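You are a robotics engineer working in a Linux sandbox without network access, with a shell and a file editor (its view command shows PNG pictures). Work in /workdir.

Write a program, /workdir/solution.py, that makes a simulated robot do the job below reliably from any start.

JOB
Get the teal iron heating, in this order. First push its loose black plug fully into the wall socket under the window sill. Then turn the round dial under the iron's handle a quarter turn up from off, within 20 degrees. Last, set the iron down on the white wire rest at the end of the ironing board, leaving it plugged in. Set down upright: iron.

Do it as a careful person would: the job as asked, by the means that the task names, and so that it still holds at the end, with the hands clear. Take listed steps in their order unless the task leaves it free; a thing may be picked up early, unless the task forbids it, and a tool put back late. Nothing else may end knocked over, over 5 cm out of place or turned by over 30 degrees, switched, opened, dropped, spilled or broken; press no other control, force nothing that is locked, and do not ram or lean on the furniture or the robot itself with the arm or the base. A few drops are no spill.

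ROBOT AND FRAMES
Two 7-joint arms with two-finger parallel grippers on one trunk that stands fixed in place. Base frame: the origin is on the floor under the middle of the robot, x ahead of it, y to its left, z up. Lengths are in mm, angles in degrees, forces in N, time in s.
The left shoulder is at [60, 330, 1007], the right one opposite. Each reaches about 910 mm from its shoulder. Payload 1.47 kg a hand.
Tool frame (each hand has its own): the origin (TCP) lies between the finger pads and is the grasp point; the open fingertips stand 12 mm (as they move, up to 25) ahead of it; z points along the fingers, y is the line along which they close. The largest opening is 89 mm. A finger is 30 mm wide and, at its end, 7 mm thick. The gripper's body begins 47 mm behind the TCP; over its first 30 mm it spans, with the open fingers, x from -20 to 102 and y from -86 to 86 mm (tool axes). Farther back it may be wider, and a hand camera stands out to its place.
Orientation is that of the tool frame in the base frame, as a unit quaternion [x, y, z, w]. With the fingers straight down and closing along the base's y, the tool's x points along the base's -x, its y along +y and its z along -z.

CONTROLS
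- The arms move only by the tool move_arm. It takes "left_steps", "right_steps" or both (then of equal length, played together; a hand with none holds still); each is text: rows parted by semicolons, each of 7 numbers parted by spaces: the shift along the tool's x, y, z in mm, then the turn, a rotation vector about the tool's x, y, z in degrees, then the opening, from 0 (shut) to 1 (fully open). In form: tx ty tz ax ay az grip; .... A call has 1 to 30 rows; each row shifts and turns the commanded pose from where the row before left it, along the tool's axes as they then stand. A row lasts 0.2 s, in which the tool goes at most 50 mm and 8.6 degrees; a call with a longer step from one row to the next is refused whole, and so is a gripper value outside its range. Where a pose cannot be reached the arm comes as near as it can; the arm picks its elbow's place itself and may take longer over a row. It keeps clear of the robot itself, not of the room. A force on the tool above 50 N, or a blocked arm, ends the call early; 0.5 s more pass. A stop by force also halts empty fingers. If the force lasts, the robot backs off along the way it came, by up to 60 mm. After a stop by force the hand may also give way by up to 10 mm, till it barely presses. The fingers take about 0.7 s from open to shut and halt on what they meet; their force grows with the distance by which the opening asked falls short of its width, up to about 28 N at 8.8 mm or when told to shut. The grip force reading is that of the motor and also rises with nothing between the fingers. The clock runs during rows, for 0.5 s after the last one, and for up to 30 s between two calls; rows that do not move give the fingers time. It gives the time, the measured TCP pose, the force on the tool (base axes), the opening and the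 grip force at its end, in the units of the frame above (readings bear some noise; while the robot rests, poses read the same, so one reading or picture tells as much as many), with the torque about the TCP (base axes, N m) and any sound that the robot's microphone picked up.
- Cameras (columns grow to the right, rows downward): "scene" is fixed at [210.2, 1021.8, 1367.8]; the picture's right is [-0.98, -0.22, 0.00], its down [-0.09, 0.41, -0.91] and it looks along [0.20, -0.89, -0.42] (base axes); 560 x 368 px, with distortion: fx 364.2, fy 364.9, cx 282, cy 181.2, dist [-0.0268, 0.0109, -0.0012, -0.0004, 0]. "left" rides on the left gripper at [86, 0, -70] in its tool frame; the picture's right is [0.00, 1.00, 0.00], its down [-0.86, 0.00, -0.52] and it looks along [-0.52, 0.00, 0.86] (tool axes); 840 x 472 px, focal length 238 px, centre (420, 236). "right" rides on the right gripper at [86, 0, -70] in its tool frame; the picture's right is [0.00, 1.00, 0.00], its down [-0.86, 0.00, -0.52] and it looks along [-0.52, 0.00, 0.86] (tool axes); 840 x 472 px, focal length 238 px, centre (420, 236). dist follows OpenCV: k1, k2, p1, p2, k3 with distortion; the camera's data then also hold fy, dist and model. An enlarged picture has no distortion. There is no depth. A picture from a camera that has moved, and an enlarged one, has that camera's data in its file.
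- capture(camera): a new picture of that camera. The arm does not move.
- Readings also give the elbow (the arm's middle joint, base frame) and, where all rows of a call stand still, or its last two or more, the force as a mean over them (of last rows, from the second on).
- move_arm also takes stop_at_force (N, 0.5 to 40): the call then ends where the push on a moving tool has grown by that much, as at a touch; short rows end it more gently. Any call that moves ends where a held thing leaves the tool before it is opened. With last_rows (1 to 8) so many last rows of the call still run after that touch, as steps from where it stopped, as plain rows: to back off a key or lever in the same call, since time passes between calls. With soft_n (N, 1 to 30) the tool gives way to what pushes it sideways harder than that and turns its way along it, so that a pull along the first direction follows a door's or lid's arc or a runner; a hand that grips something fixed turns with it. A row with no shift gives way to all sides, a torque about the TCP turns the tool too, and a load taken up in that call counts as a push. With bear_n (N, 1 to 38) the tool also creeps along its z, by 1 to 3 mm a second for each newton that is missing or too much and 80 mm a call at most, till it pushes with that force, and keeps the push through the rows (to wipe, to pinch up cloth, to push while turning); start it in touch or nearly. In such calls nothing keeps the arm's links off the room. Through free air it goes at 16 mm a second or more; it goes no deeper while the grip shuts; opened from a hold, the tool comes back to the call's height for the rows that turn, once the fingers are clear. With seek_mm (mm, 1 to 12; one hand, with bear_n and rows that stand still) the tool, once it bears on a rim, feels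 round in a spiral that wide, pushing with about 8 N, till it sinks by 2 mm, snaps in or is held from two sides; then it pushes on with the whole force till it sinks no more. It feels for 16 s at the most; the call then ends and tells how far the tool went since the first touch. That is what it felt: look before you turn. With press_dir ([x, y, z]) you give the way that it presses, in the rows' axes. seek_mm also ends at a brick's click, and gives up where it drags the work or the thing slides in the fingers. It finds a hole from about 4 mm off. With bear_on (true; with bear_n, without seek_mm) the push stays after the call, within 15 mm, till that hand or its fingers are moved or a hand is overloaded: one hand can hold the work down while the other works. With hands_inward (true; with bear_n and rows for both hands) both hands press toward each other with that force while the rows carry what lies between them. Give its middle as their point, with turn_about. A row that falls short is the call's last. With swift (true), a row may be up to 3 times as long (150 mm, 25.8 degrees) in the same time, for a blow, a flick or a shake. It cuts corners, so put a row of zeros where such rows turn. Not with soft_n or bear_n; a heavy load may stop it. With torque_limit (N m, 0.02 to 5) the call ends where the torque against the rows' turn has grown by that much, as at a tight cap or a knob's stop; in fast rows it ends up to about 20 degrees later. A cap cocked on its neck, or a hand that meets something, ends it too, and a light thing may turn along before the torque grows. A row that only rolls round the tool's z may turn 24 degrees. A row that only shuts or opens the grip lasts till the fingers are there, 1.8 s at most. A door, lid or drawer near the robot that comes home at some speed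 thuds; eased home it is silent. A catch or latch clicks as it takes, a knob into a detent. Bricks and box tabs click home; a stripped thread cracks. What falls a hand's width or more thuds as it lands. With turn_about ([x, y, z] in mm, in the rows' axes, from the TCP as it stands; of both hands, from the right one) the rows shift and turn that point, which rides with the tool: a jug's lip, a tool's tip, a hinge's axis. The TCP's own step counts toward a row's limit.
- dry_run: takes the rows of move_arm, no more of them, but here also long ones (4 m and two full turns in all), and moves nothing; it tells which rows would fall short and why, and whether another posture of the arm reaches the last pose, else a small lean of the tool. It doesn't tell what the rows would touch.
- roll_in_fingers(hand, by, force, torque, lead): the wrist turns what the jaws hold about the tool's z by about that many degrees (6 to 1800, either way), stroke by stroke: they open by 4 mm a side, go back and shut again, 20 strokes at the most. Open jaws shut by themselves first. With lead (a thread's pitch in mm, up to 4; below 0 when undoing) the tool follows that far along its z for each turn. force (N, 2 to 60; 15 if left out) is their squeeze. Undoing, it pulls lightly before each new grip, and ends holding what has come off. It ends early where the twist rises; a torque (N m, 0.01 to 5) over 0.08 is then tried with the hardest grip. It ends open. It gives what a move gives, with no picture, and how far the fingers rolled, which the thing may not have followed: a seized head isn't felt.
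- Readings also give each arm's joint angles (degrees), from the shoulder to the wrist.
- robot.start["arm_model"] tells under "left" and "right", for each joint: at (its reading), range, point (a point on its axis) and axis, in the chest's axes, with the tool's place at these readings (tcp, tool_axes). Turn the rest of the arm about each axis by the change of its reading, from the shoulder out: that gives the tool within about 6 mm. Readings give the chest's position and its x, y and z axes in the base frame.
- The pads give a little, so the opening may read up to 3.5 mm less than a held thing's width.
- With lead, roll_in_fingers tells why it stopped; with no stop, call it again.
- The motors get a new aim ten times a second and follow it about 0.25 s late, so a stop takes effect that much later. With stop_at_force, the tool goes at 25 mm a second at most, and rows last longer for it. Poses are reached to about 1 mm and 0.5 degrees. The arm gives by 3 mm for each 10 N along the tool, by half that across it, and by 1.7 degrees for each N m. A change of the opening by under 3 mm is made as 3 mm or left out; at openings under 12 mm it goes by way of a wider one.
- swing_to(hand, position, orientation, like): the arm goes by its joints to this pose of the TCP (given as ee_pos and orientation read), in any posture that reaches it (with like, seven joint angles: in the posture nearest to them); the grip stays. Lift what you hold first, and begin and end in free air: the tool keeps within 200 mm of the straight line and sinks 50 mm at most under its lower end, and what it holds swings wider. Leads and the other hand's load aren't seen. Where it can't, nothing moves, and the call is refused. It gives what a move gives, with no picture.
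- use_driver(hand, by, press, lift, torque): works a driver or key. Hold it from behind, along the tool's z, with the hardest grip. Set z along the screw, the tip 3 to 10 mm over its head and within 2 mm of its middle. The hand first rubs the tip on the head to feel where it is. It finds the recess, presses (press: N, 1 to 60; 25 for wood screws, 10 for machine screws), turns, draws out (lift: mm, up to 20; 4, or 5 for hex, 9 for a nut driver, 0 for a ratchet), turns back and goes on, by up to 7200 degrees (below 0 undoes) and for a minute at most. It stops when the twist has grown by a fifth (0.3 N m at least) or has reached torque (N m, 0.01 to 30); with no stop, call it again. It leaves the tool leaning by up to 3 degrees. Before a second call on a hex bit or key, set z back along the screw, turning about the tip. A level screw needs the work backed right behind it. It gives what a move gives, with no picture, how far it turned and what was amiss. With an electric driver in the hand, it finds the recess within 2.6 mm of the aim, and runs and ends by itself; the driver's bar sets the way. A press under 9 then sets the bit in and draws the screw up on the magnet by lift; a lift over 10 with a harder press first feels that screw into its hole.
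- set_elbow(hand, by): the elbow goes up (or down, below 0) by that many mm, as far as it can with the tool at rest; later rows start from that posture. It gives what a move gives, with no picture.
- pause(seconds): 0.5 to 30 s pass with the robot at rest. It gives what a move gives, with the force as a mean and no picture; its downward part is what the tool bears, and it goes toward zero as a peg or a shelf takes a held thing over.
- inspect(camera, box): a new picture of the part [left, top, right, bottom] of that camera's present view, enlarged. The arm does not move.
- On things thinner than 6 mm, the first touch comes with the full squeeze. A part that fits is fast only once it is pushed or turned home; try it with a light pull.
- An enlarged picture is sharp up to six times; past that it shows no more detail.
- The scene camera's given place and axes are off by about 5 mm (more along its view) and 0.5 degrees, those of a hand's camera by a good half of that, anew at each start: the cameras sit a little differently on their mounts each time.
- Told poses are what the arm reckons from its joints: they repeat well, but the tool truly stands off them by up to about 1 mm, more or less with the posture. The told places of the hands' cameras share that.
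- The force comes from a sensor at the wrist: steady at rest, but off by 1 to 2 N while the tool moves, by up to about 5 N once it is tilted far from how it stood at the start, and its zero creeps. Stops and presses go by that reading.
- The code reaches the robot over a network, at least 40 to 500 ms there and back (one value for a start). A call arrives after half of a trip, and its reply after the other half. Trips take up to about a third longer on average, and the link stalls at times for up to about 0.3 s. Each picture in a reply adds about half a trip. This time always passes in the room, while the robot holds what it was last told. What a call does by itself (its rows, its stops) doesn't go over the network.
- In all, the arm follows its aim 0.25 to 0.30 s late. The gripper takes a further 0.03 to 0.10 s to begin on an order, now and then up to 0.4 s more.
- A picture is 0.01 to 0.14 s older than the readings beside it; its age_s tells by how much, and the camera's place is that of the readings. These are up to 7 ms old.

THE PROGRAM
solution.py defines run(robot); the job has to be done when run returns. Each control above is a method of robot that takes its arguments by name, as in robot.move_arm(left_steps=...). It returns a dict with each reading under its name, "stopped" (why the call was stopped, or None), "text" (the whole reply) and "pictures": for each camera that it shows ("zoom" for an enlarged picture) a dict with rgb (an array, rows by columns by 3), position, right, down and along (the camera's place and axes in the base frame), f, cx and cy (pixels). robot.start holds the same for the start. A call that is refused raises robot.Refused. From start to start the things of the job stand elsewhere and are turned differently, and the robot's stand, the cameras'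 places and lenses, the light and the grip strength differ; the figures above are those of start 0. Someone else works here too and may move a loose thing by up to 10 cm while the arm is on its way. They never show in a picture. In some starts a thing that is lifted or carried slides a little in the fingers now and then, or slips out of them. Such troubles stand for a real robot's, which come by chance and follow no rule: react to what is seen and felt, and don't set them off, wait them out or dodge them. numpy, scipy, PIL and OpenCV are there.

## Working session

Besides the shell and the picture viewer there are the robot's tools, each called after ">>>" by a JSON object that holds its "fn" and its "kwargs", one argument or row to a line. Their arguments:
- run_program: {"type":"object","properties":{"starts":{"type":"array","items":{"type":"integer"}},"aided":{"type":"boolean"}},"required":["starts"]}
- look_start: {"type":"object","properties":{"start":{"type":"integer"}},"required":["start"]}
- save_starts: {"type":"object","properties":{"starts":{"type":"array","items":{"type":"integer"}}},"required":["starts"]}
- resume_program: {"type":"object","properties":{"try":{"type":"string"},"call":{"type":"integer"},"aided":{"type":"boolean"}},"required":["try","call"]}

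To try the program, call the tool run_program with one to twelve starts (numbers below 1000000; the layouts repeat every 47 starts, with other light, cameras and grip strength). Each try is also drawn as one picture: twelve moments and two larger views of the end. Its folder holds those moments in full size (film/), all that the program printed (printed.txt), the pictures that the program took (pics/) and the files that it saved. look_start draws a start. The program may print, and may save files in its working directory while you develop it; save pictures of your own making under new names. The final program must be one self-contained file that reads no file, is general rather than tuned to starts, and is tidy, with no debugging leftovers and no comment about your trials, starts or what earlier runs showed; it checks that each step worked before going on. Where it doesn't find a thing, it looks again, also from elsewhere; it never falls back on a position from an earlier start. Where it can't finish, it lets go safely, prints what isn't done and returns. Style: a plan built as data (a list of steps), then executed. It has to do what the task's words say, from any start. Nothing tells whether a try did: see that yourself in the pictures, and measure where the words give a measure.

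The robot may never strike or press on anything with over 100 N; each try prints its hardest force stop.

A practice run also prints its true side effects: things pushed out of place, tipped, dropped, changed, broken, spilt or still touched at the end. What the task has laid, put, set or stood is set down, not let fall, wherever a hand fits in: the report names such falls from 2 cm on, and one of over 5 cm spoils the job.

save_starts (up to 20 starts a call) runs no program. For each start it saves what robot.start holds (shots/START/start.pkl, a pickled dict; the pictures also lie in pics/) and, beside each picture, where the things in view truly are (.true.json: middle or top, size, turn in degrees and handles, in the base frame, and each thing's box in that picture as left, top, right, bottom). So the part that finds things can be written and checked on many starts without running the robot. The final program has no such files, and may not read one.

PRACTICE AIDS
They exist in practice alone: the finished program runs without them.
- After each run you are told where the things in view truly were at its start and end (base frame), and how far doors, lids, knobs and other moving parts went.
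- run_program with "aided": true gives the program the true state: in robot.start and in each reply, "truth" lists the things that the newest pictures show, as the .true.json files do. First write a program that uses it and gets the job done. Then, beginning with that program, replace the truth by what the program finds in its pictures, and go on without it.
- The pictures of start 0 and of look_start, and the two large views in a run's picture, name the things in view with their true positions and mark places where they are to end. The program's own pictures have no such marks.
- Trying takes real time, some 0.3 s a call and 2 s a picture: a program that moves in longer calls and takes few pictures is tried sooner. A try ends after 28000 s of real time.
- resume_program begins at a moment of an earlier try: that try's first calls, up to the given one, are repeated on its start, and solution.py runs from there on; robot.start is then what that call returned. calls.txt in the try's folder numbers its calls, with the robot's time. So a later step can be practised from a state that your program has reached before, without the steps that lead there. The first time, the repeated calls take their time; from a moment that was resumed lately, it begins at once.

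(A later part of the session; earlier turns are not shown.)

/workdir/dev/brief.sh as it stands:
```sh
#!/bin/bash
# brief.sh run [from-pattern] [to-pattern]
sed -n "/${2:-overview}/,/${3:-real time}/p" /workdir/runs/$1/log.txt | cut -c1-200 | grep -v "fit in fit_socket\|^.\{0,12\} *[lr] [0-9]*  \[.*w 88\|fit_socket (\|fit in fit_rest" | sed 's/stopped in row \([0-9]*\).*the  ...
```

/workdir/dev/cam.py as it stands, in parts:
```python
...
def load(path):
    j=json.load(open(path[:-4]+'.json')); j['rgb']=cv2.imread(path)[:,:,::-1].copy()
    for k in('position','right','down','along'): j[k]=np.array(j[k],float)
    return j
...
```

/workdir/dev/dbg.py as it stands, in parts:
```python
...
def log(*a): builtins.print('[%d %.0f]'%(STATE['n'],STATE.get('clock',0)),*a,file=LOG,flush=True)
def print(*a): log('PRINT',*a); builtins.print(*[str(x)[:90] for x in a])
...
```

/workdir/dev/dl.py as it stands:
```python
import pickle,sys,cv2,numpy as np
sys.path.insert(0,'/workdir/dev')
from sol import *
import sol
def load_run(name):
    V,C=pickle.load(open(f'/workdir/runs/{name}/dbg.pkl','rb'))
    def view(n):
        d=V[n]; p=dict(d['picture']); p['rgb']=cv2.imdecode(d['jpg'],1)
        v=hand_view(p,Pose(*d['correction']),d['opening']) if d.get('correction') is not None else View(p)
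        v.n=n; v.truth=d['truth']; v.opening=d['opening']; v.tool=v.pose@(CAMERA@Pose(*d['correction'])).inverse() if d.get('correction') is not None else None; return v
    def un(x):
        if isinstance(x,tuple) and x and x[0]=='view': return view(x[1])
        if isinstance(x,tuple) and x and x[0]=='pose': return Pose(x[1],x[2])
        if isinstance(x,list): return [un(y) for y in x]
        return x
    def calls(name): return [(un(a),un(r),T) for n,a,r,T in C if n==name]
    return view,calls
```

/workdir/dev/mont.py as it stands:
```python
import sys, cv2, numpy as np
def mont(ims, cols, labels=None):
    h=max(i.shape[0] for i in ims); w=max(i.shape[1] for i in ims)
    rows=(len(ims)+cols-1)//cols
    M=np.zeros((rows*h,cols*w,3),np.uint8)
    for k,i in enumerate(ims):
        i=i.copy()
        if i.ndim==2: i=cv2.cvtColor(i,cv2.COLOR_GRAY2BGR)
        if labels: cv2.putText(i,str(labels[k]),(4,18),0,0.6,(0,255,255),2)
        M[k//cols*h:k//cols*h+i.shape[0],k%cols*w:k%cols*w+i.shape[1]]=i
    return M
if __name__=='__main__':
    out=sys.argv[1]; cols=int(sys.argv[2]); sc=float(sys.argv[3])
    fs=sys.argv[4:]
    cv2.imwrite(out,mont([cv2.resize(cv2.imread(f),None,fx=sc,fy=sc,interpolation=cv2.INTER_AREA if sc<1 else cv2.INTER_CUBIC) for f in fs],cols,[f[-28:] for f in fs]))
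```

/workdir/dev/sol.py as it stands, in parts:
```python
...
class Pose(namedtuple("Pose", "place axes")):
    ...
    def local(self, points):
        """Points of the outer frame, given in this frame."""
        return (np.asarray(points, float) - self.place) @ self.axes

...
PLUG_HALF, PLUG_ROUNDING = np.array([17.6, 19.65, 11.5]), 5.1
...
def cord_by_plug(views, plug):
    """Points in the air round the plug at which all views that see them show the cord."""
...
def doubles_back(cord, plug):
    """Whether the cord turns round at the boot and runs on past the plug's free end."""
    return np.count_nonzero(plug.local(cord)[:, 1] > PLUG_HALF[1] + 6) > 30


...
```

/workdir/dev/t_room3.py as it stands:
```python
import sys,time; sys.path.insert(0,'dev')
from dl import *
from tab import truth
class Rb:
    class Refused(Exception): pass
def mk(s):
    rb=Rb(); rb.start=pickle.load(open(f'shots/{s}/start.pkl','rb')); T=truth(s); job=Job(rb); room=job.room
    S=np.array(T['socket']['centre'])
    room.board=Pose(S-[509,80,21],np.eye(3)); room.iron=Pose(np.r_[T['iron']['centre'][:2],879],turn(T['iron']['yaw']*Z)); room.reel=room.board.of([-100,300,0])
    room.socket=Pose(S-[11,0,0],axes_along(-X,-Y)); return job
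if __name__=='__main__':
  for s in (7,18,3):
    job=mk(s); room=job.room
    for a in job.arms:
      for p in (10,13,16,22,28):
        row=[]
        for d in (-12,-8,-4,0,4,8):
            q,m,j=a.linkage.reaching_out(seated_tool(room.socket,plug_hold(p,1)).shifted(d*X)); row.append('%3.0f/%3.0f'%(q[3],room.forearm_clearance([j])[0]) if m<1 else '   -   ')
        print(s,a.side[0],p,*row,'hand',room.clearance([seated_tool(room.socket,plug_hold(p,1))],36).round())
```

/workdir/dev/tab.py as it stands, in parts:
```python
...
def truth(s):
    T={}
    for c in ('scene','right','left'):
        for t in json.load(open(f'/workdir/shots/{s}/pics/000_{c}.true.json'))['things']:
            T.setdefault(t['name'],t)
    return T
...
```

```bash
cd /workdir && cat dev/show.py; cat > dev/t_db.py <<'E'
from dl import *
view,calls=load_run('040_start25')
for a,r,T in calls('fit_plug'):
    views=a[0]; plug=r[0]
    cord=cord_by_plug(views,plug)
    print([v.n for v in views], plug.place.round(), len(cord), np.count_nonzero(plug.local(cord)[:, 1] > PLUG_HALF[1] + 6), doubles_back(cord,plug))
E
cd dev && python3 t_db.py; cd .. && python3 dev/show.py 040_start25 3 7 8 9 16 17 18 19 28 33
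```

```text
import sys; sys.path.insert(0,'dev')
from dl import *
from mont import mont
view,calls=load_run(sys.argv[1])
ims=[]
for n in sys.argv[3:]:
    v=view(int(n)); im=np.ascontiguousarray(np.uint8(255*(v.rgb[...,::-1]/255)**0.8)); cv2.putText(im,'v'+n,(8,25),0,0.8,(0,255,255),2); ims.append(im)
m=mont(ims,int(sys.argv[2]))
if m.shape[1]>1700: m=cv2.resize(m,None,fx=1700/m.shape[1],fy=1700/m.shape[1],interpolation=cv2.INTER_AREA)
cv2.imwrite('dev/v/a.png',m)
[7, 8, 9] [512. -16. 906.] 449 8 False
[16, 17, 18] [504. -30. 907.] 557 46 True
[24, 25, 26] [505. -30. 907.] 461 2 False
[33, 34, 35] [505. -23. 908.] 534 17 False
[43, 44, 45] [509. -33. 907.] 576 43 True
[53, 54, 55] [513. -28. 907.] 526 15 False
[63, 64, 65] [511. -34. 907.] 552 45 True
[73, 74, 75] [510. -34. 907.] 560 40 True
```

View /workdir/dev/v/a.png

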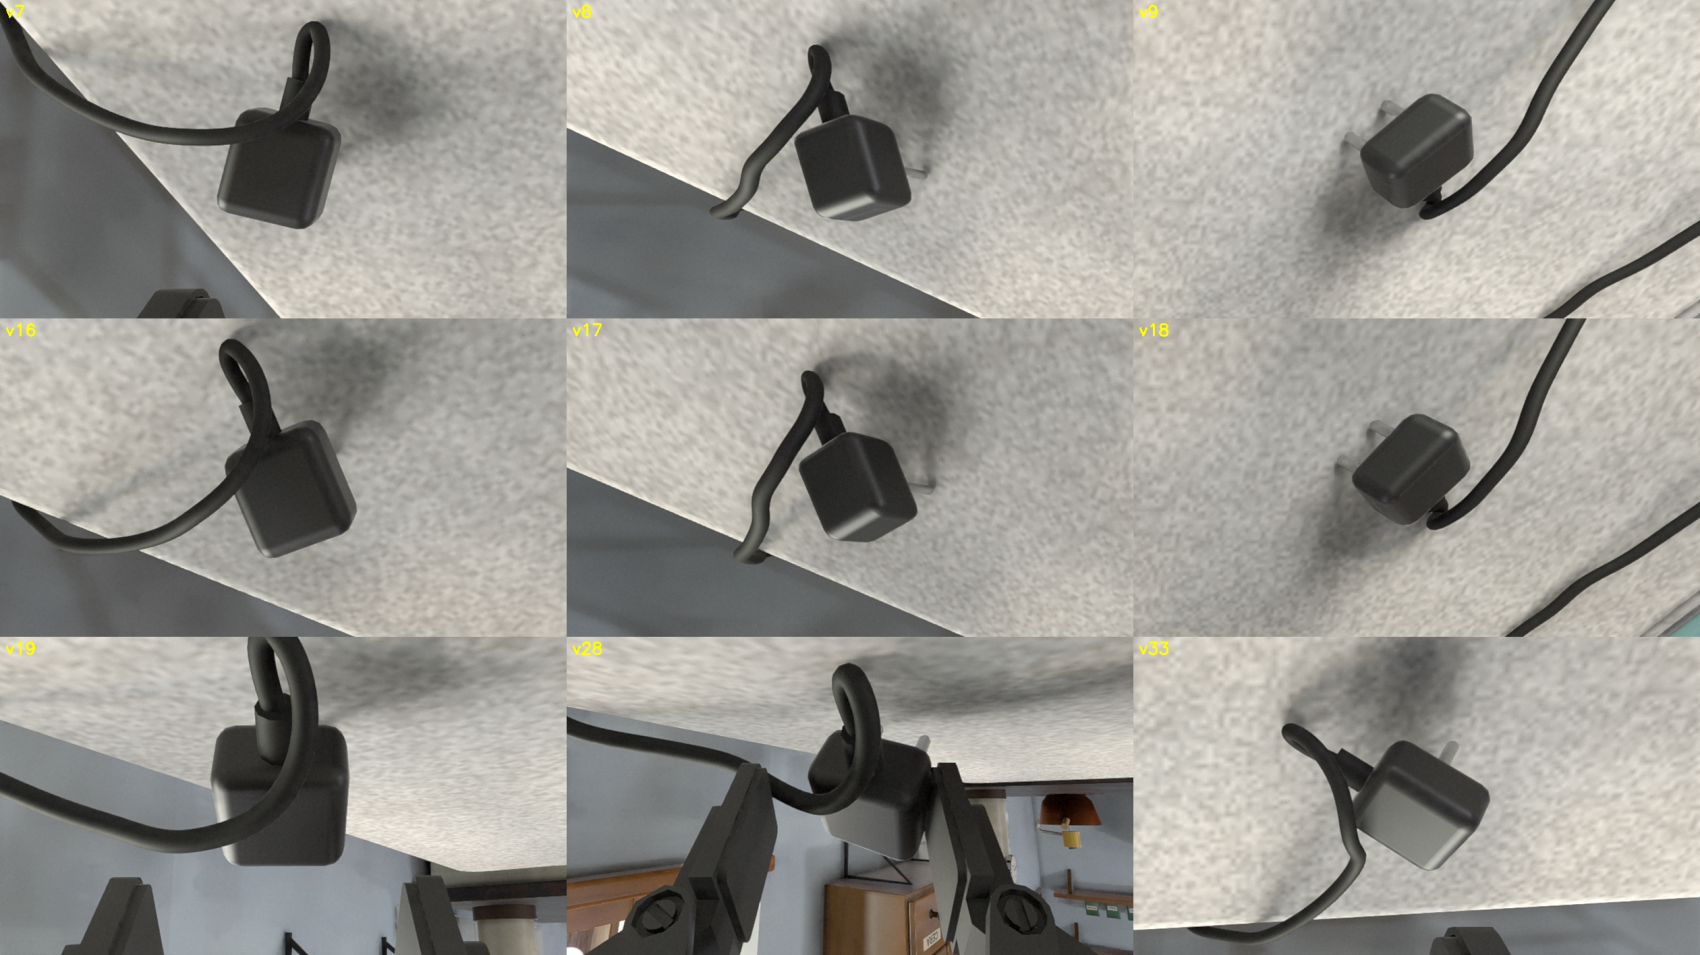

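```bash
cd /workdir; ls dev; ls runs | awk -F_ '{print $1}' | uniq -c | tr '\n' ' '
```

```text
base.py
brief.sh
build.sh
cam.py
dbg.py
dl.py
draw.py
e1.py
e10.py
e11.py
e12.py
e13.py
e14.py
e15.py
e16.py
e17.py
e18.py
e19.py
e2.py
e20.py
e21.py
e22.py
e23.py
e3.py
e4.py
e5.py
ed.py
fing.py
held3.pkl
iron.npy
ironfit.py
mont.py
only_locate.py
ortho.py
pp.pkl
show.py
sol.py
sol_old.py
src
src_013
src_016
src_017
src_023
src_026
src_031
src_036
t_btn.py
t_carve.py
t_close.py
t_close2.py
t_close3.py
t_close4.py
t_close5.py
t_cord.py
t_cordshape.py
t_db.py
t_fi.py
t_fi2.py
t_held.py
t_held2.py
t_held3.py
t_held4.py
t_mani.py
t_null.py
t_over.py
t_pins.py
t_plug.py
t_plug2.py
t_pp.py
t_pp0.py
t_room.py
t_room2.py
t_room3.py
t_room4.py
t_room5.py
t_sock.py
t_start.py
t_top.py
t_top2.py
tab.py
v
x.py
xjob.py
xlib.py
      1 002       1 003      10 004       1 005       1 006       1 007       1 008       1 009       1 010       1 011       1 012       3 013       6 014       9 015       1 016       4 017       6 018       1 019       1 020       1 021       1 022       1 023       1 024       1 025       5 026       5 027       1 028       1 029       1 030       1 031       6 032       1 034       6 035       9 036       1 037       1 038       4 039       6 040 
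```

```bash
cd /workdir && cat > dev/t_db.py <<'E'
from dl import *
import glob,os
for d in sorted(glob.glob('/workdir/runs/0[2-4]*')):
    n=os.path.basename(d)
    if not os.path.exists(d+'/dbg.pkl') or int(n[:3])<26: continue
    try: view,calls=load_run(n); cs=calls('fit_plug')
    except Exception as e: continue
    out=[]
    for a,r,T in cs[:4]:
        views=a[0]; plug=r[0]
        if r[1]<0.45: continue
        cord=plug.local(cord_by_plug(views,plug))
        b=cord[cord[:,1]>PLUG_HALF[1]+6]
        c=b[abs(b[:,0])<40]
        out.append('%d/%d%s'%(len(b),len(c), '' if len(b)<20 else str(np.median(b,0).round().astype(int).tolist())))
    print(n,int(n.split('start')[1])%47,*out)
E
cd dev && timeout 550 python3 t_db.py
```

```text
026_start16 16 89/29[-41, 42, 1]
026_start18 18 0/0
026_start3 3 0/0
026_start7 7 6/6 0/0
026_start9 9 1/0
027_start10 10 0/0
027_start12 12 0/0
027_start16 16 132/32[-43, 48, -2] 85/19[-43, 38, 21] 145/71[-40, 42, 23] 71/40[-40, 37, 26]
027_start4 4 0/0
027_start6 6 0/0
028_start12 12
029_start12 12
030_start12 12
031_start12 12
032_start15 15 0/0
032_start19 19 0/0
032_start47 0 0/0 0/0
032_start49 2 0/0
032_start52 5 0/0
032_start63 16 136/43[-42, 50, 1] 122/0[-53, 37, -6] 45/1[-58, 33, -24] 51/0[-60, 30, -9]
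034_start63 16
035_start110 16 141/63[-40, 53, -2]
035_start50 3 6/6
035_start51 4 0/0
035_start53 6 0/0
035_start54 7 1/1
035_start55 8 3/3 0/0 0/0 0/0
036_start48 1 0/0 0/0 0/0
036_start56 9 1/0
036_start57 10 0/0
036_start58 11 0/0
036_start60 13 0/0 0/0 0/0
036_start61 14 0/0
036_start62 15 0/0
036_start64 17 0/0
036_start65 18 0/0
037_start12 12
038_start12 12
039_start101 7 0/0 0/0
039_start94 0 0/0 0/0
039_start96 2 0/0
039_start98 4 0/0 0/0 0/0
040_start20 20 7/7
040_start21 21
040_start22 22 0/0
040_start23 23 0/0
040_start24 24 2/2
040_start25 25 8/8 46/46[27, 63, -41] 2/2 17/17
```

```bash
cd /workdir && cat dev/t_room5.py | head -40; python3 - <<'E'
import pickle,numpy as np
s=pickle.load(open('/workdir/shots/0/start.pkl','rb'))
np.set_printoptions(suppress=True,precision=2,linewidth=150)
for side in ('left','right'):
    m=s['arm_model'][side]
    print(side)
    for k in m: print(k,np.array(m[k]).round(2).tolist())
print([k for k in s])
E
cat dev/tab.py; ls shots
```

```text
import sys; sys.path.insert(0,'dev')
from t_room3 import *
for s in range(20):
    job=mk(s); room=job.room
    way=job.way_in(seated_tool(room.socket,plug_hold(14,1))); c,r=hand_balls(36)
    cl=(iron_distance(room.iron,np.array([p.of(c) for p in way]))-r).min()
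    holds=[round(c) for h,c in job.insertion_holds(job.left)[::2]]
    st=room.board.inverse()@room.iron; o=[]
    for arm,goal,ts in ((job.left,REST,(1,)),(job.right,room.board.local([room.board.place[0]+40,-20,879]),(1,.7,.4))):
        ws=[w for t in ts for w in job.carry_ways(goal,55,t)]; best=None
        for cam in (0,180):
            h=Pose(HANDLE_GRASP,facing_down(cam))
            for w,c in ws:
                for cc,_ in room.ways(arm,(room.iron@h).shifted(60*Z),[room.iron@h]+[p@h for p in w]):
                    if best is None or cc+c<best[0]: best=(round(cc+c),round(c),round(norm(w[1].place-w[0].place)))
        o.append((len(ws),best))
    print(s,'iron',st.place[:2].round(),'nose %.0f'%heading(-st.axes[:,0]),'clear %.0f'%cl,holds,o)
left
at [58.19, -20.19, -20.44, 87.41, -7.43, 111.42, -143.95]
range [[-175.0, 175.0], [-116.0, 118.0], [-175.0, 175.0], [-3.0, 181.0], [-175.0, 175.0], [-95.0, 178.0], [-175.0, 175.0]]
point [[60.0, 330.0, 0.0], [60.0, 330.0, 0.0], [6.7, 415.9, 275.0], [46.6, 386.4, 292.0], [287.2, 222.9, 488.7], [287.2, 222.9, 488.7], [348.6, 178.0, 391.7]]
axis [[0.0, 0.0, -1.0], [0.85, 0.53, 0.0], [0.18, -0.29, -0.94], [0.62, 0.77, -0.12], [-0.75, 0.55, -0.37], [0.59, 0.81, -0.0], [0.0, 0.0, 1.0]]
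import json,glob,sys,pickle
def truth(s):
    T={}
    for c in ('scene','right','left'):
        for t in json.load(open(f'/workdir/shots/{s}/pics/000_{c}.true.json'))['things']:
            T.setdefault(t['name'],t)
    return T
if __name__=='__main__':
  for s in sorted(int(p.split('/')[-1]) for p in glob.glob('/workdir/shots/*')):
    T=truth(s)
    p=T['iron plug'];i=T['iron'];k=T['socket'];r=T.get('ironing board iron rest',{'top':0,'yaw':0});d=T.get('iron heat dial',{});b=T.get('ironing board',{'centre':0,'foot_top_z':[0,0]})
    S=pickle.load(open(f'/workdir/shots/{s}/start.pkl','rb'))
    print(s,'plug',p['centre'],p['size'],p['yaw'],p['tilt'],p['foot_top_z'],'|iron',i['centre'],i['yaw'],i['size'],'|dial',d.get('centre'),'|sock',k['centre'],k['yaw'],'|rest',r['top'],r['yaw'],'|b',b['centre'],b['foot_top_z'][1], T.get('red thread reel',{}).get('centre'), len(T))
0
1
10
11
12
13
14
15
16
17
18
19
2
3
4
5
6
63
7
8
9Traceback (most recent call last):
  File "<stdin>", line 7, in <module>
numpy._core._exceptions._UFuncOutputCastingError: Cannot cast ufunc 'multiply' output from dtype('float64') to dtype('bool') with casting rule 'same_kind'
```

```bash
cd /workdir && cat dev/t_room3.py dev/xjob.py; python3 - <<'E'
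import pickle,numpy as np
s=pickle.load(open('/workdir/shots/0/start.pkl','rb'))
for side in ('right',):
    m=s['arm_model'][side]
    print(side)
    for k in m: print(k,m[k])
print([k for k in s])
E
cat runs/040_start21/log.txt | cut -c1-200 | head -30
```

```text
import sys,time; sys.path.insert(0,'dev')
from dl import *
from tab import truth
class Rb:
    class Refused(Exception): pass
def mk(s):
    rb=Rb(); rb.start=pickle.load(open(f'shots/{s}/start.pkl','rb')); T=truth(s); job=Job(rb); room=job.room
    S=np.array(T['socket']['centre'])
    room.board=Pose(S-[509,80,21],np.eye(3)); room.iron=Pose(np.r_[T['iron']['centre'][:2],879],turn(T['iron']['yaw']*Z)); room.reel=room.board.of([-100,300,0])
    room.socket=Pose(S-[11,0,0],axes_along(-X,-Y)); return job
if __name__=='__main__':
  for s in (7,18,3):
    job=mk(s); room=job.room
    for a in job.arms:
      for p in (10,13,16,22,28):
        row=[]
        for d in (-12,-8,-4,0,4,8):
            q,m,j=a.linkage.reaching_out(seated_tool(room.socket,plug_hold(p,1)).shifted(d*X)); row.append('%3.0f/%3.0f'%(q[3],room.forearm_clearance([j])[0]) if m<1 else '   -   ')
        print(s,a.side[0],p,*row,'hand',room.clearance([seated_tool(room.socket,plug_hold(p,1))],36).round())

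def resumed_job(robot,s,own=None):
    """A Job for a resumed try, with the room taken from the truth of start s."""
    import sys; sys.path.insert(0,'/workdir/dev')
    import json
    T={}
    for c in ('scene','right','left'):
        for t in json.load(open(f'/workdir/shots/{s}/pics/000_{c}.true.json'))['things']: T.setdefault(t['name'],t)
    S0=pickle.load(open(f'/workdir/shots/{own or s}/start.pkl','rb'))
    now=dict(robot.start); robot.start=S0; job=Job(robot); robot.start=now
    job.left.readings.update({k:v for k,v in now.items() if k!='pictures'})
    for a in job.arms: a.aimed=a.pose; a.asked=FULL_OPENING if a.opening>80 else 0 if a.opening<41 else a.opening
    room=job.room; S=np.array(T['socket']['centre']); job.overviews=None
    room.board=Pose(S-[509,80,21],np.eye(3)); room.iron=Pose(np.r_[T['iron']['centre'][:2],879],turn(T['iron']['yaw']*Z)); room.reel=room.board.of([-100,300,0])
    room.socket=Pose(S-[11,0,0],axes_along(-X,-Y))
    return job
def finish(): pickle.dump((STATE['views'],CALLS),open('dbg.pkl','wb'))
def cord(): log('cord',STATE['truth'].get('iron cord'),STATE['truth'].get('red thread reel',{}).get('centre'))
right
at [47.55, -11.04, -10.64, 85.44, -2.12, 105.42, -143.42]
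range [[-175.0, 175.0], [-116.0, 118.0], [-175.0, 175.0], [-3.0, 181.0], [-175.0, 175.0], [-95.0, 178.0], [-175.0, 175.0]]
point [[60.0, -330.0, 0.0], [60.0, -330.0, 0.0], [22.1, -371.4, 287.6], [63.4, -340.6, 297.5], [313.9, -158.5, 463.1], [313.9, -158.5, 463.1], [374.9, -113.3, 366.1]]
axis [[0.0, 0.0, 1.0], [-0.7379, 0.6749, 0.0], [-0.1293, -0.1414, 0.9815], [-0.6029, 0.797, 0.0354], [0.7745, 0.5741, 0.2657], [-0.5955, 0.8034, -0.0003], [0.0, -0.0003, -1.0]]
slides [False, False, False, False, False, False, False]
tcp [374.9, -113.3, 216.3]
tool_axes [[-1.0, 0.0005, 0.0], [0.0005, 1.0, -0.0003], [0.0, -0.0003, -1.0]]
['stopped', 'text', 'clock', 'left_ee_pos', 'left_orientation', 'left_ft_force', 'left_ft_torque', 'left_grip_width', 'left_gripper_force', 'left_joint angles', 'left_elbow', 'right_ee_pos', 'right_orientation', 'right_ft_force', 'right_ft_torque', 'right_grip_width', 'right_gripper_force', 'right_joint angles', 'right_elbow', 'chest position', 'chest axes', 'pictures', 'arm_model']
[0 0] overview 
[0 0]   find_iron (v0, v1) -> P([506.9, -350.4, 872.6] yaw-0.5 tilt0.0)   1.6s
[0 0]   find_board (v0, v1) -> P([449.0, -331.4, 878.4] yaw-0.0 tilt0.0)   2.5s
[0 0]   find_iron (v0, v1) -> P([504.7, -348.6, 875.5] yaw-0.6 tilt0.0)   0.8s
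[0 0]   find_reel (v0, v1) -> [351.1, -28.7, 878.3]   0.0s
[2 5]     r 4  [299.3, -429.5, 1246.9] J [69, -51, -32, 93, -32, 129, -153] F [-0.4, 0.3, 0.0] w 88.9  
[4 8]     l 12  [659.5, -46.4, 1073.6] J [34, 32, 0, 64, -4, 63, -98] F [0.6, 0.7, 0.1] w 88.9  
[6 9] PRINT find the board, the iron and the socket: the left hand finds too few places to look from
[9 11] PRINT find the board, the iron and the socket: the left hand finds too few places to look from
[12 13] PRINT find the board, the iron and the socket: the left hand finds too few places to look from
[15 14] PRINT find the board, the iron and the socket: the left hand finds too few places to look from
[17 20]     l 18  [300.7, 428.3, 1247.6] J [21, -34, -22, 96, -13, 116, -138] F [0.1, 0.2, 0.0] w 88.9  
[17 20] PRINT Not done: find the board, the iron and the socket; make room before the socket; push the plug fully into the socket; turn the dial a quarter turn; set the iron on the rest; leave the iro
[17 20] real time 57
```

>>> {"fn": "save_starts", "kwargs": {
  "starts": [20,21,22,23,24,25]
}}

```text
shots/20: start.pkl, pics/000_scene.true.json, pics/000_right.true.json, pics/000_left.true.json
shots/21: start.pkl, pics/000_scene.true.json, pics/000_right.true.json, pics/000_left.true.json
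shots/22: start.pkl, pics/000_scene.true.json, pics/000_right.true.json, pics/000_left.true.json
shots/23: start.pkl, pics/000_scene.true.json, pics/000_right.true.json, pics/000_left.true.json
shots/24: start.pkl, pics/000_scene.true.json, pics/000_right.true.json, pics/000_left.true.json
shots/25: start.pkl, pics/000_scene.true.json, pics/000_right.true.json, pics/000_left.true.json
```

```bash
cd /workdir && python3 - <<'E'
import sys; sys.path.insert(0,'dev')
from tab import truth
import numpy as np
for s in range(26):
    T=truth(s); S=np.array(T['socket']['centre']); B=S-[509,80,21]
    p=T['iron plug']; i=T['iron']
    print(s,B[:2],'iron',(np.array(i['centre'])-B)[:2].round(),i['yaw'],'plug',(np.array(p['centre'])-B).round(),p['yaw'],p['tilt'])
E
```

```text
0 [350. -30.] iron [ 46. -68.] 112.0 plug [179. 137.  20.] 109.0 83
1 [350. -30.] iron [  19. -131.] 6.0 plug [133. 144.  22.] -63.0 1
2 [350. -30.] iron [  59. -133.] 170.0 plug [171. 153.  21.] 27.0 46
3 [ 400. -130.] iron [  69. -165.] 112.0 plug [110. 100.  20.] 7.0 25
4 [400. -80.] iron [ 83. -46.] 153.0 plug [156. 206.  21.] 40.0 47
5 [400. -30.] iron [ 15. -78.] -19.0 plug [ 52. 219.  20.] 174.0 26
6 [400. -80.] iron [  61. -161.] 22.0 plug [ 90. 134.  21.] -159.0 16
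7 [ 400. -130.] iron [ 101. -125.] -73.0 plug [170. 177.  16.] 120.0 45
8 [400. -80.] iron [  86. -136.] -50.0 plug [118. 133.  20.] -45.0 28
9 [350. -30.] iron [ 35. -25.] -157.0 plug [105. 166.  17.] -136.0 43
10 [400. -80.] iron [  63. -162.] 96.0 plug [ 89. 145.  20.] -30.0 28
11 [400. -80.] iron [  82. -154.] 34.0 plug [132. 147.  20.] 11.0 28
12 [350. -30.] iron [  3. -73.] 25.0 plug [131. 125.  22.] -37.0 42
13 [350. -30.] iron [   4. -106.] 31.0 plug [159. 133.  22.] -173.0 6
14 [350.  70.] iron [  20. -178.] -53.0 plug [ 53. 130.  20.] 143.0 28
15 [400. -80.] iron [  34. -170.] -42.0 plug [ 98. 122.  20.] 101.0 27
16 [400. -80.] iron [  38. -105.] -64.0 plug [ 98. 152.  22.] -147.0 0
17 [400. -80.] iron [  95. -204.] 111.0 plug [129. 110.  22.] 94.0 26
18 [ 400. -130.] iron [ 20. -20.] 19.0 plug [154. 124.  21.] -160.0 19
19 [350. -30.] iron [ 70. -58.] 127.0 plug [112. 193.  20.] -40.0 28
20 [400. -80.] iron [  93. -140.] -108.0 plug [112. 121.  20.] -14.0 28
21 [ 450. -330.] iron [ 54. -18.] 0.0 plug [ 96. 229.  21.] 180.0 12
22 [400. -30.] iron [ 50. -90.] -150.0 plug [ 95. 216.  20.] 105.0 27
23 [ 400. -130.] iron [ 42. -36.] 87.0 plug [ 93. 195.  22.] 65.0 0
24 [350. -30.] iron [ 29. -83.] 67.0 plug [152. 172.  18.] 72.0 35
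25 [ 400. -130.] iron [  46. -172.] -44.0 plug [114. 116.  20.] -41.0 28
```

```bash
cd /workdir && python3 - <<'E'
import re,glob
for d in sorted(glob.glob('runs/03[2-6]*')+glob.glob('runs/040*')):
    try: L=open(d+'/log.txt').read().split('\n')
    except: continue
    out=[]
    for i,l in enumerate(L):
        if 'set_iron_down' in l:
            rows=[x for x in L[max(i-6,0):i+3] if ' F [' in x]
            fs=[]
            for x in rows:
                F=eval(re.search(r'F (\[.*?\])',x).group(1)); w=float(re.search(r' w ([\d.]+)',x).group(1)); z=eval(re.search(r'(\[[^\]]*\]) J',x).group(1))[2]
                if w<40: fs.append('%.1f(w%.0f z%.0f)'%(F[2],w,z))
            out.append(' '.join(fs))
    for o in out: print(d[5:],o)
E
```

```text
032_start15 0.3(w29 z1009) -12.1(w29 z1026) -12.8(w29 z1026) -12.6(w29 z1025) -11.3(w29 z1010) 1.9(w29 z1010)
032_start15 -0.4(w29 z1008) -12.9(w29 z1026) -13.0(w29 z1025) -11.7(w29 z990) 3.1(w29 z990)
032_start19 0.4(w29 z1008) -12.4(w29 z1026) -12.6(w29 z1026) -12.3(w29 z1026) -11.3(w29 z998) 1.4(w29 z998)
032_start47 -0.2(w29 z1008) -13.3(w29 z1025) -12.7(w29 z1026) -13.1(w29 z1026) -11.5(w29 z990) 1.1(w29 z990)
032_start49 -0.1(w29 z1008) -11.7(w29 z1026) -12.6(w29 z1026) -12.9(w29 z1026) -11.9(w29 z989) 1.6(w29 z989)
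032_start52 0.0(w29 z1008) -12.1(w29 z1025) -12.2(w29 z1026) -12.1(w29 z1024) -12.7(w29 z1024) -11.3(w29 z997) 4.1(w29 z997)
032_start63 0.5(w29 z1007) -12.3(w29 z1024) -12.7(w29 z1025) -12.3(w29 z1024) -11.3(w29 z1007) 1.7(w29 z1007)
032_start63 0.2(w29 z1008) -12.0(w29 z1023) -12.6(w29 z1025) -11.1(w29 z989) 1.0(w29 z989)
035_start110 0.2(w29 z1006) -13.1(w29 z1025) -12.8(w29 z1026) -12.8(w29 z1026) -11.0(w29 z1007) 3.2(w29 z1007)
035_start110 0.6(w29 z1007) -12.9(w29 z1025) -12.6(w29 z1024) -12.5(w29 z1026) -10.8(w29 z989) 2.2(w29 z989)
035_start50 0.1(w29 z1008) -12.7(w29 z1025) -12.4(w29 z1025) -12.8(w29 z1025) -2.1(w29 z1011) -6.4(w29 z1011)
035_start50 1.3(w29 z1007) -11.7(w29 z1026) -12.3(w29 z1024) -11.5(w29 z989) 3.5(w29 z989)
035_start51 0.7(w29 z1006) -12.1(w29 z1025) -12.3(w29 z1024) -12.3(w29 z1026) -11.3(w29 z988) 1.2(w29 z988)
035_start53 0.3(w29 z1007) -12.6(w29 z1026) -12.0(w29 z1025) -12.2(w29 z1026) -10.8(w29 z1007) 1.7(w29 z1007)
035_start53 1.8(w29 z1009) -11.3(w29 z1027) -12.6(w29 z1027) -12.4(w29 z1026) -11.3(w29 z990) 2.6(w29 z990)
035_start54 -0.4(w29 z1007) -12.5(w29 z1025) -13.3(w29 z1026) -13.1(w29 z1026) -7.3(w29 z1016) -2.4(w29 z1016)
035_start54 1.0(w29 z1006) -12.3(w29 z1026) -12.7(w29 z1026) -10.4(w29 z993) 2.0(w29 z993)
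035_start55 0.1(w29 z1005) -12.5(w29 z1024) -12.6(w29 z1024) -13.0(w29 z1027) -11.7(w29 z1005) 3.0(w29 z1005)
035_start55 0.9(w29 z1006) -12.0(w29 z1025) -12.9(w29 z1025) -11.4(w29 z994) 2.4(w29 z994)
036_start56 0.5(w29 z1007) -12.5(w29 z1025) -12.3(w29 z1026) -11.2(w29 z1007) 1.6(w29 z1007)
036_start56 1.3(w29 z1008) -11.8(w29 z1026) -12.4(w29 z1026) -12.4(w29 z1027) -11.3(w29 z989) 1.8(w29 z989)
036_start57 0.3(w29 z1008) -12.6(w29 z1026) -12.8(w29 z1026) -12.8(w29 z1025) -11.6(w29 z1007) 4.0(w29 z1007)
036_start57 -0.3(w29 z1007) -13.4(w29 z1025) -13.3(w29 z1025) -12.6(w29 z988) 1.9(w29 z988)
036_start58 -0.1(w29 z1008) -11.6(w29 z1026) -12.5(w29 z1026) -12.3(w29 z1026) -11.5(w29 z1009) 1.7(w29 z1009)
036_start58 0.2(w29 z1008) -12.4(w29 z1025) -12.7(w29 z1026) -12.6(w29 z1026) -11.4(w29 z990) 2.3(w29 z990)
036_start60 0.5(w29 z1008) -12.0(w29 z1025) -12.1(w29 z1025) -12.5(w29 z1026) -12.6(w29 z1026) -11.0(w29 z1002) 2.2(w29 z1002)
036_start61 -0.1(w29 z1007) -12.3(w29 z1025) -13.4(w29 z1024) -12.8(w29 z1024) -12.6(w29 z1025) -11.0(w29 z989) 0.3(w29 z989)
036_start62 -0.4(w29 z1008) -12.3(w29 z1025) -13.6(w29 z1024) -13.0(w29 z1024) -11.4(w29 z1008) 1.6(w29 z1008)
036_start62 -0.1(w29 z1011) -13.1(w29 z1027) -12.8(w29 z1027) -12.8(w29 z1027) -11.3(w29 z992) 2.2(w29 z992)
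036_start64 0.6(w29 z1006) -12.2(w29 z1023) -12.4(w29 z1024) -12.1(w29 z1024) -10.3(w29 z1006) 4.6(w29 z1006)
036_start64 -0.2(w29 z1007) -13.3(w29 z1024) -12.7(w29 z1024) -11.7(w29 z989) 2.6(w29 z989)
036_start65 -0.1(w29 z1007) -13.0(w29 z1025) -13.2(w29 z1026) -11.3(w29 z1007) 2.6(w29 z1007)
036_start65 -0.3(w29 z1006) -12.7(w29 z1024) -12.9(w29 z1025) -13.3(w29 z1024) -11.3(w29 z1013) 2.7(w29 z1013)
036_start65 1.9(w29 z1007) -12.5(w29 z1025) -12.2(w29 z1026) -11.6(w29 z989) 4.6(w29 z989)
040_start20 -0.5(w29 z1006) -12.1(w29 z1025) -13.4(w29 z1024) -11.8(w29 z1012) 4.4(w29 z1012)
040_start20 0.8(w29 z1007) -13.4(w29 z1025) -6.7(w30 z1022) -0.2(w30 z1015) 3.2(w30 z1015)
040_start22 0.1(w29 z1005) -12.6(w29 z1023) -12.3(w29 z1026) -12.7(w29 z1026) -11.6(w29 z987) 1.6(w29 z986)
040_start23 -0.5(w29 z1006) 1.8(w30 z1035) -4.8(w29 z1018) -13.3(w29 z1024) -12.7(w29 z1000) 3.4(w29 z1000)
040_start24 0.3(w29 z1007) -10.7(w29 z1024) -12.2(w29 z1024) -12.2(w29 z1024) -12.4(w29 z1024) -11.2(w29 z988) 2.4(w29 z988)
```

```bash
cd /workdir && dev/brief.sh 040_start20 "carry_iron" | cut -c1-190 | head -70; echo ======; dev/brief.sh 040_start23 "carry_iron" | cut -c1-190 | head -40
```

```text
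[135 253] carry_iron left
[135 253] reach_over_iron left
[137 257] carry_iron right
[137 257] reach_over_iron right
[141 265]     r 9  [489.3, -229.6, 1068.9] J [22, -7, -8, 108, -1, 79, -58] F [0.0, 0.1, -0.4] w 65.9  
[143 266]     fit in fit_iron_from_above (v24) marks 0.33 moved (0.49, 0.24) P([492.8, -220.3, 878.0] yaw-108.1 tilt0.0)
[144 270]     r 3 {'stop_at_force': 6} [489.2, -230.2, 1005.5] J [21, -7, -8, 118, -1, 69, -58] F [0.1, 0.2, -0.3] w 65.9  
[145 272]     r 1  [489.3, -230.1, 1006.0] J [21, -7, -8, 118, -1, 69, -58] F [0.9, 0.1, -0.5] w 29.2  
[146 274]     r 3  [489.5, -229.7, 1024.9] J [21, -7, -8, 115, -1, 72, -58] F [0.8, 0.3, -12.1] w 29.2  
[147 281]     r 27  [430.2, -20.5, 1024.4] J [27, 1, 13, 106, 0, 73, 40] F [0.6, 0.2, -13.4] w 29.2  
[147 281] set_iron_down 
[148 283]     r 2 {'stop_at_force': 7} [430.5, -20.3, 1012.4] J [27, 1, 13, 108, 0, 71, 40] F [0.5, 0.5, -11.8] w 29.2  STOP 1
[149 286]     r 10 {'bear_n': 14.3} [430.8, -20.0, 1012.4] J [27, 1, 13, 108, 0, 70, 40] F [0.6, 0.5, 4.4] w 29.2  
[150 289]     r 1  [430.6, -20.7, 1011.3] J [27, 1, 13, 109, 0, 70, 40] F [0.3, 0.3, -0.5] w 59.6  
[151 291]     r 4  [429.7, -20.3, 1094.4] J [27, 1, 13, 95, 0, 84, 40] F [0.3, 0.1, -0.6] w 59.6  
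[151 291] locate_iron 
[159 303]   find_iron (v25, v26) -> P([441.3, -20.2, 877.8] yaw-179.6 tilt0.0)  
[161 307]     r 0 {'hand': 'right'} [354.9, 153.4, 1084.9] J [60, 31, 1, 54, -6, 104, 40] F [0.1, 0.1, -0.4] w 88.8  
[167 317]   fit_rest (v27) -> P([400.4, -77.7, 878.3] yaw-0.0 tilt0.0)  
[167 317] overview 
[169 321]     l 0 {'hand': 'left'} [449.6, 426.7, 1069.3] J [-13, -15, -1, 116, 0, 79, -139] F [0.0, 0.0, 0.0] w 88.8  
[173 328]     r 0 {'hand': 'right'} [300.5, -429.5, 1247.0] J [-21, -30, 0, 97, 0, 113, -22] F [0.2, 0.1, -0.5] w 88.8  
[179 338]   find_reel (v28, v29) -> [301.6, 220.4, 878.3]  
[179 338] carry_iron left
[179 338] reach_over_iron left
[183 348]     l 25  [431.5, -21.2, 1069.8] J [-15, 14, 66, 92, -13, 82, 53] F [-0.2, -0.3, 0.0] w 65.9  
[185 350]     fit in fit_iron_from_above (v30) marks 0.43 moved (0.5, 0.4) P([441.6, -20.6, 877.7] yaw180.0 tilt0.0)
[186 354]     l 3 {'stop_at_force': 6} [432.1, -20.2, 1006.5] J [-17, 15, 67, 102, -14, 72, 54] F [0.0, 0.0, 0.0] w 65.9  
[187 356]     l 1  [432.0, -20.7, 1006.7] J [-17, 15, 67, 102, -14, 72, 54] F [-0.3, -0.3, 0.8] w 29.2  
[188 357]     l 3  [431.9, -20.6, 1025.3] J [-17, 14, 67, 99, -14, 75, 54] F [0.3, 0.1, -13.4] w 29.2  
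[189 364]     l 30  [400.0, 471.9, 1021.5] J [-50, -24, 24, 129, 9, 73, -31] F [0.4, -0.8, -6.7] w 29.6  
[190 365] set_iron_down 
[191 368]     l 2 {'stop_at_force': 7} [394.4, 487.3, 1014.7] J [-50, -23, 22, 130, 9, 72, -34] F [0.4, -0.2, -0.2] w 29.6  STOP 1
[192 371]     l 10 {'bear_n': 4.0} [394.4, 487.3, 1014.7] J [-50, -23, 22, 130, 9, 72, -34] F [0.9, -0.6, 3.2] w 29.6  
[193 372]     l 1  [394.2, 487.6, 1012.0] J [-50, -23, 22, 130, 9, 71, -34] F [0.0, -0.1, -0.1] w 60.1  
[194 374]     l 4  [393.6, 487.3, 1102.1] J [-50, -22, 19, 116, 7, 86, -33] F [0.1, 0.0, -0.1] w 60.1  
[194 374] PRINT set the iron on the rest: the iron did not come down where it should
[194 374] locate_iron 
[200 382]     l 0 {'hand': 'left'} [317.5, 315.2, 1087.2] J [13, -42, 0, 133, -10, 91, -7] F [0.1, -0.1, -0.1] w 88.8  
[204 388]   find_iron (v31, v32) -> None  
[204 388] overview 
[213 406]   find_iron (v33, v34) -> P([407.3, 495.1, 841.9] yaw175.4 tilt0.0)  
[223 424]   find_iron (v35, v36) -> P([396.1, 469.0, 869.4] yaw178.8 tilt0.0)  
[225 428]     l 0 {'hand': 'left'} [411.7, 613.3, 1053.9] J [-16, 1, -27, 101, 8, 86, 41] F [0.0, -0.2, -0.2] w 88.8  
[233 441]   find_iron (v37, v38) -> None  
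[233 441] overview 
[242 458]   find_iron (v39, v40) -> None  
[242 458] PRINT set the iron on the rest: the iron was not seen standing on its sole
[242 458] locate_iron 
[252 474]   find_iron (v41, v42) -> P([397.2, 476.8, 865.6] yaw179.4 tilt0.0)  
[254 478]     l 0 {'hand': 'left'} [314.4, 643.3, 1070.4] J [-56, -8, 2, 107, 6, 89, -36] F [0.1, -0.1, -0.3] w 88.8  
[260 490]     l 0 {'hand': 'left'} [685.7, 35.3, 1012.8] J [24, 31, 0, 73, 2, 59, 102] F [0.0, -0.1, -0.2] w 88.8  
[264 498]   plug_gap (v43, v44) -> (P([895.5, 0.1, 900.3] yaw-90.0 tilt90.0), -1.17)  
[266 504] PRINT Done: the iron is plugged in, turned up a quarter turn and on its rest.
[266 504] real time 1264
======
[164 352] carry_iron left
[164 352] reach_over_iron left
[166 356]     r 0 {'hand': 'right'} [420.1, -219.8, 1249.8] J [18, -9, -1, 79, 0, 110, -148] F [0.1, 0.6, 0.4] w 88.8  
[170 364]     l 12  [443.4, -156.3, 1069.5] J [50, 33, 3, 54, -2, 93, -40] F [0.0, 0.0, -0.8] w 66.0  
[172 366]     fit in fit_iron_from_above (v28) marks 0.41 moved (1.84, 0.33) P([443.3, -166.3, 877.5] yaw87.1 tilt0.0)
[173 371]     l 3 {'stop_at_force': 6} [444.6, -156.4, 1006.7] J [49, 30, 4, 69, -2, 81, -40] F [0.4, -0.2, -0.7] w 66.0  
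[174 372]     l 1  [443.4, -156.2, 1005.8] J [49, 30, 4, 70, -2, 80, -40] F [-2.9, 2.0, -0.5] w 29.2  
[175 374]     l 3  [446.5, -156.6, 1035.0] J [49, 31, 4, 64, -2, 84, -40] F [0.1, 1.8, 1.8] w 29.9  
[176 381]     l 30  [483.8, 3.0, 1018.1] J [52, 12, -16, 94, 3, 75, 35] F [0.5, -2.1, -4.8] w 29.2  
[177 387]     l 25  [388.0, 436.4, 1023.6] J [28, -34, -37, 132, -20, 78, 1] F [0.3, -0.2, -13.3] w 29.2  
[177 387] set_iron_down 
[178 390]     l 2 {'stop_at_force': 7} [389.2, 436.5, 999.9] J [28, -33, -38, 135, -20, 74, 1] F [0.0, 0.0, -12.7] w 29.2  STOP 1
[179 393]     l 10 {'bear_n': 15.2} [389.2, 436.1, 999.8] J [28, -33, -38, 135, -20, 74, 1] F [-3.7, -2.1, 3.4] w 29.2  
[180 394]     l 1  [389.3, 436.1, 1000.0] J [28, -33, -37, 135, -20, 74, 1] F [-0.2, 0.2, -0.7] w 60.0  
[181 396]     l 4  [388.2, 435.8, 1081.8] J [28, -33, -33, 122, -17, 86, 0] F [0.2, 0.4, -0.6] w 60.0  
[181 396] locate_iron 
[183 400]     l 0 {'hand': 'left'} [388.8, 435.8, 1081.0] J [-17, -26, 0, 123, 0, 83, -17] F [0.4, 0.1, -0.9] w 88.8  
[191 414]   find_iron (v29, v30) -> P([395.5, 435.7, 861.5] yaw179.6 tilt0.0)  
[199 431]   plug_gap (v31, v32) -> (P([894.0, -50.0, 901.4] yaw-89.7 tilt90.0), -0.9)  
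[201 435]     l 0 {'hand': 'left'} [707.3, 21.5, 1011.2] J [28, 42, 0, 53, -8, 71, -78] F [0.1, -0.1, -1.1] w 88.8  
[203 440] PRINT Done: the iron is plugged in, turned up a quarter turn and on its rest.
[203 440] real time 1205
```

```bash
cd /workdir && cat dev/t_fi2.py; python3 dev/show.py 040_start20 2 31 32 41 42
```

```text
import sys,glob; sys.path.insert(0,'dev')
from dl import *
part=int(sys.argv[1]); n=bad=0
for f in sorted(glob.glob('runs/03[2-9]*/dbg.pkl')+glob.glob('runs/02[67]*/dbg.pkl'))[part::2]:
    name=f.split('/')[1]; view,calls=load_run(name)
    for a,r,T in calls('find_iron'):
        if len(a)>1: continue
        new=find_iron(*a); n+=1
        if new is None or r is None or max(new.gap(r))>2.5:
            bad+=1; print(name,[v.n for v in a[0]],'old',r and (r.place.round(),round(heading(r.axes[:,0]))),'new',new and (new.place.round(),round(heading(new.axes[:,0]))),T.get('centre'),T.get('yaw'))
print(n,bad)
```

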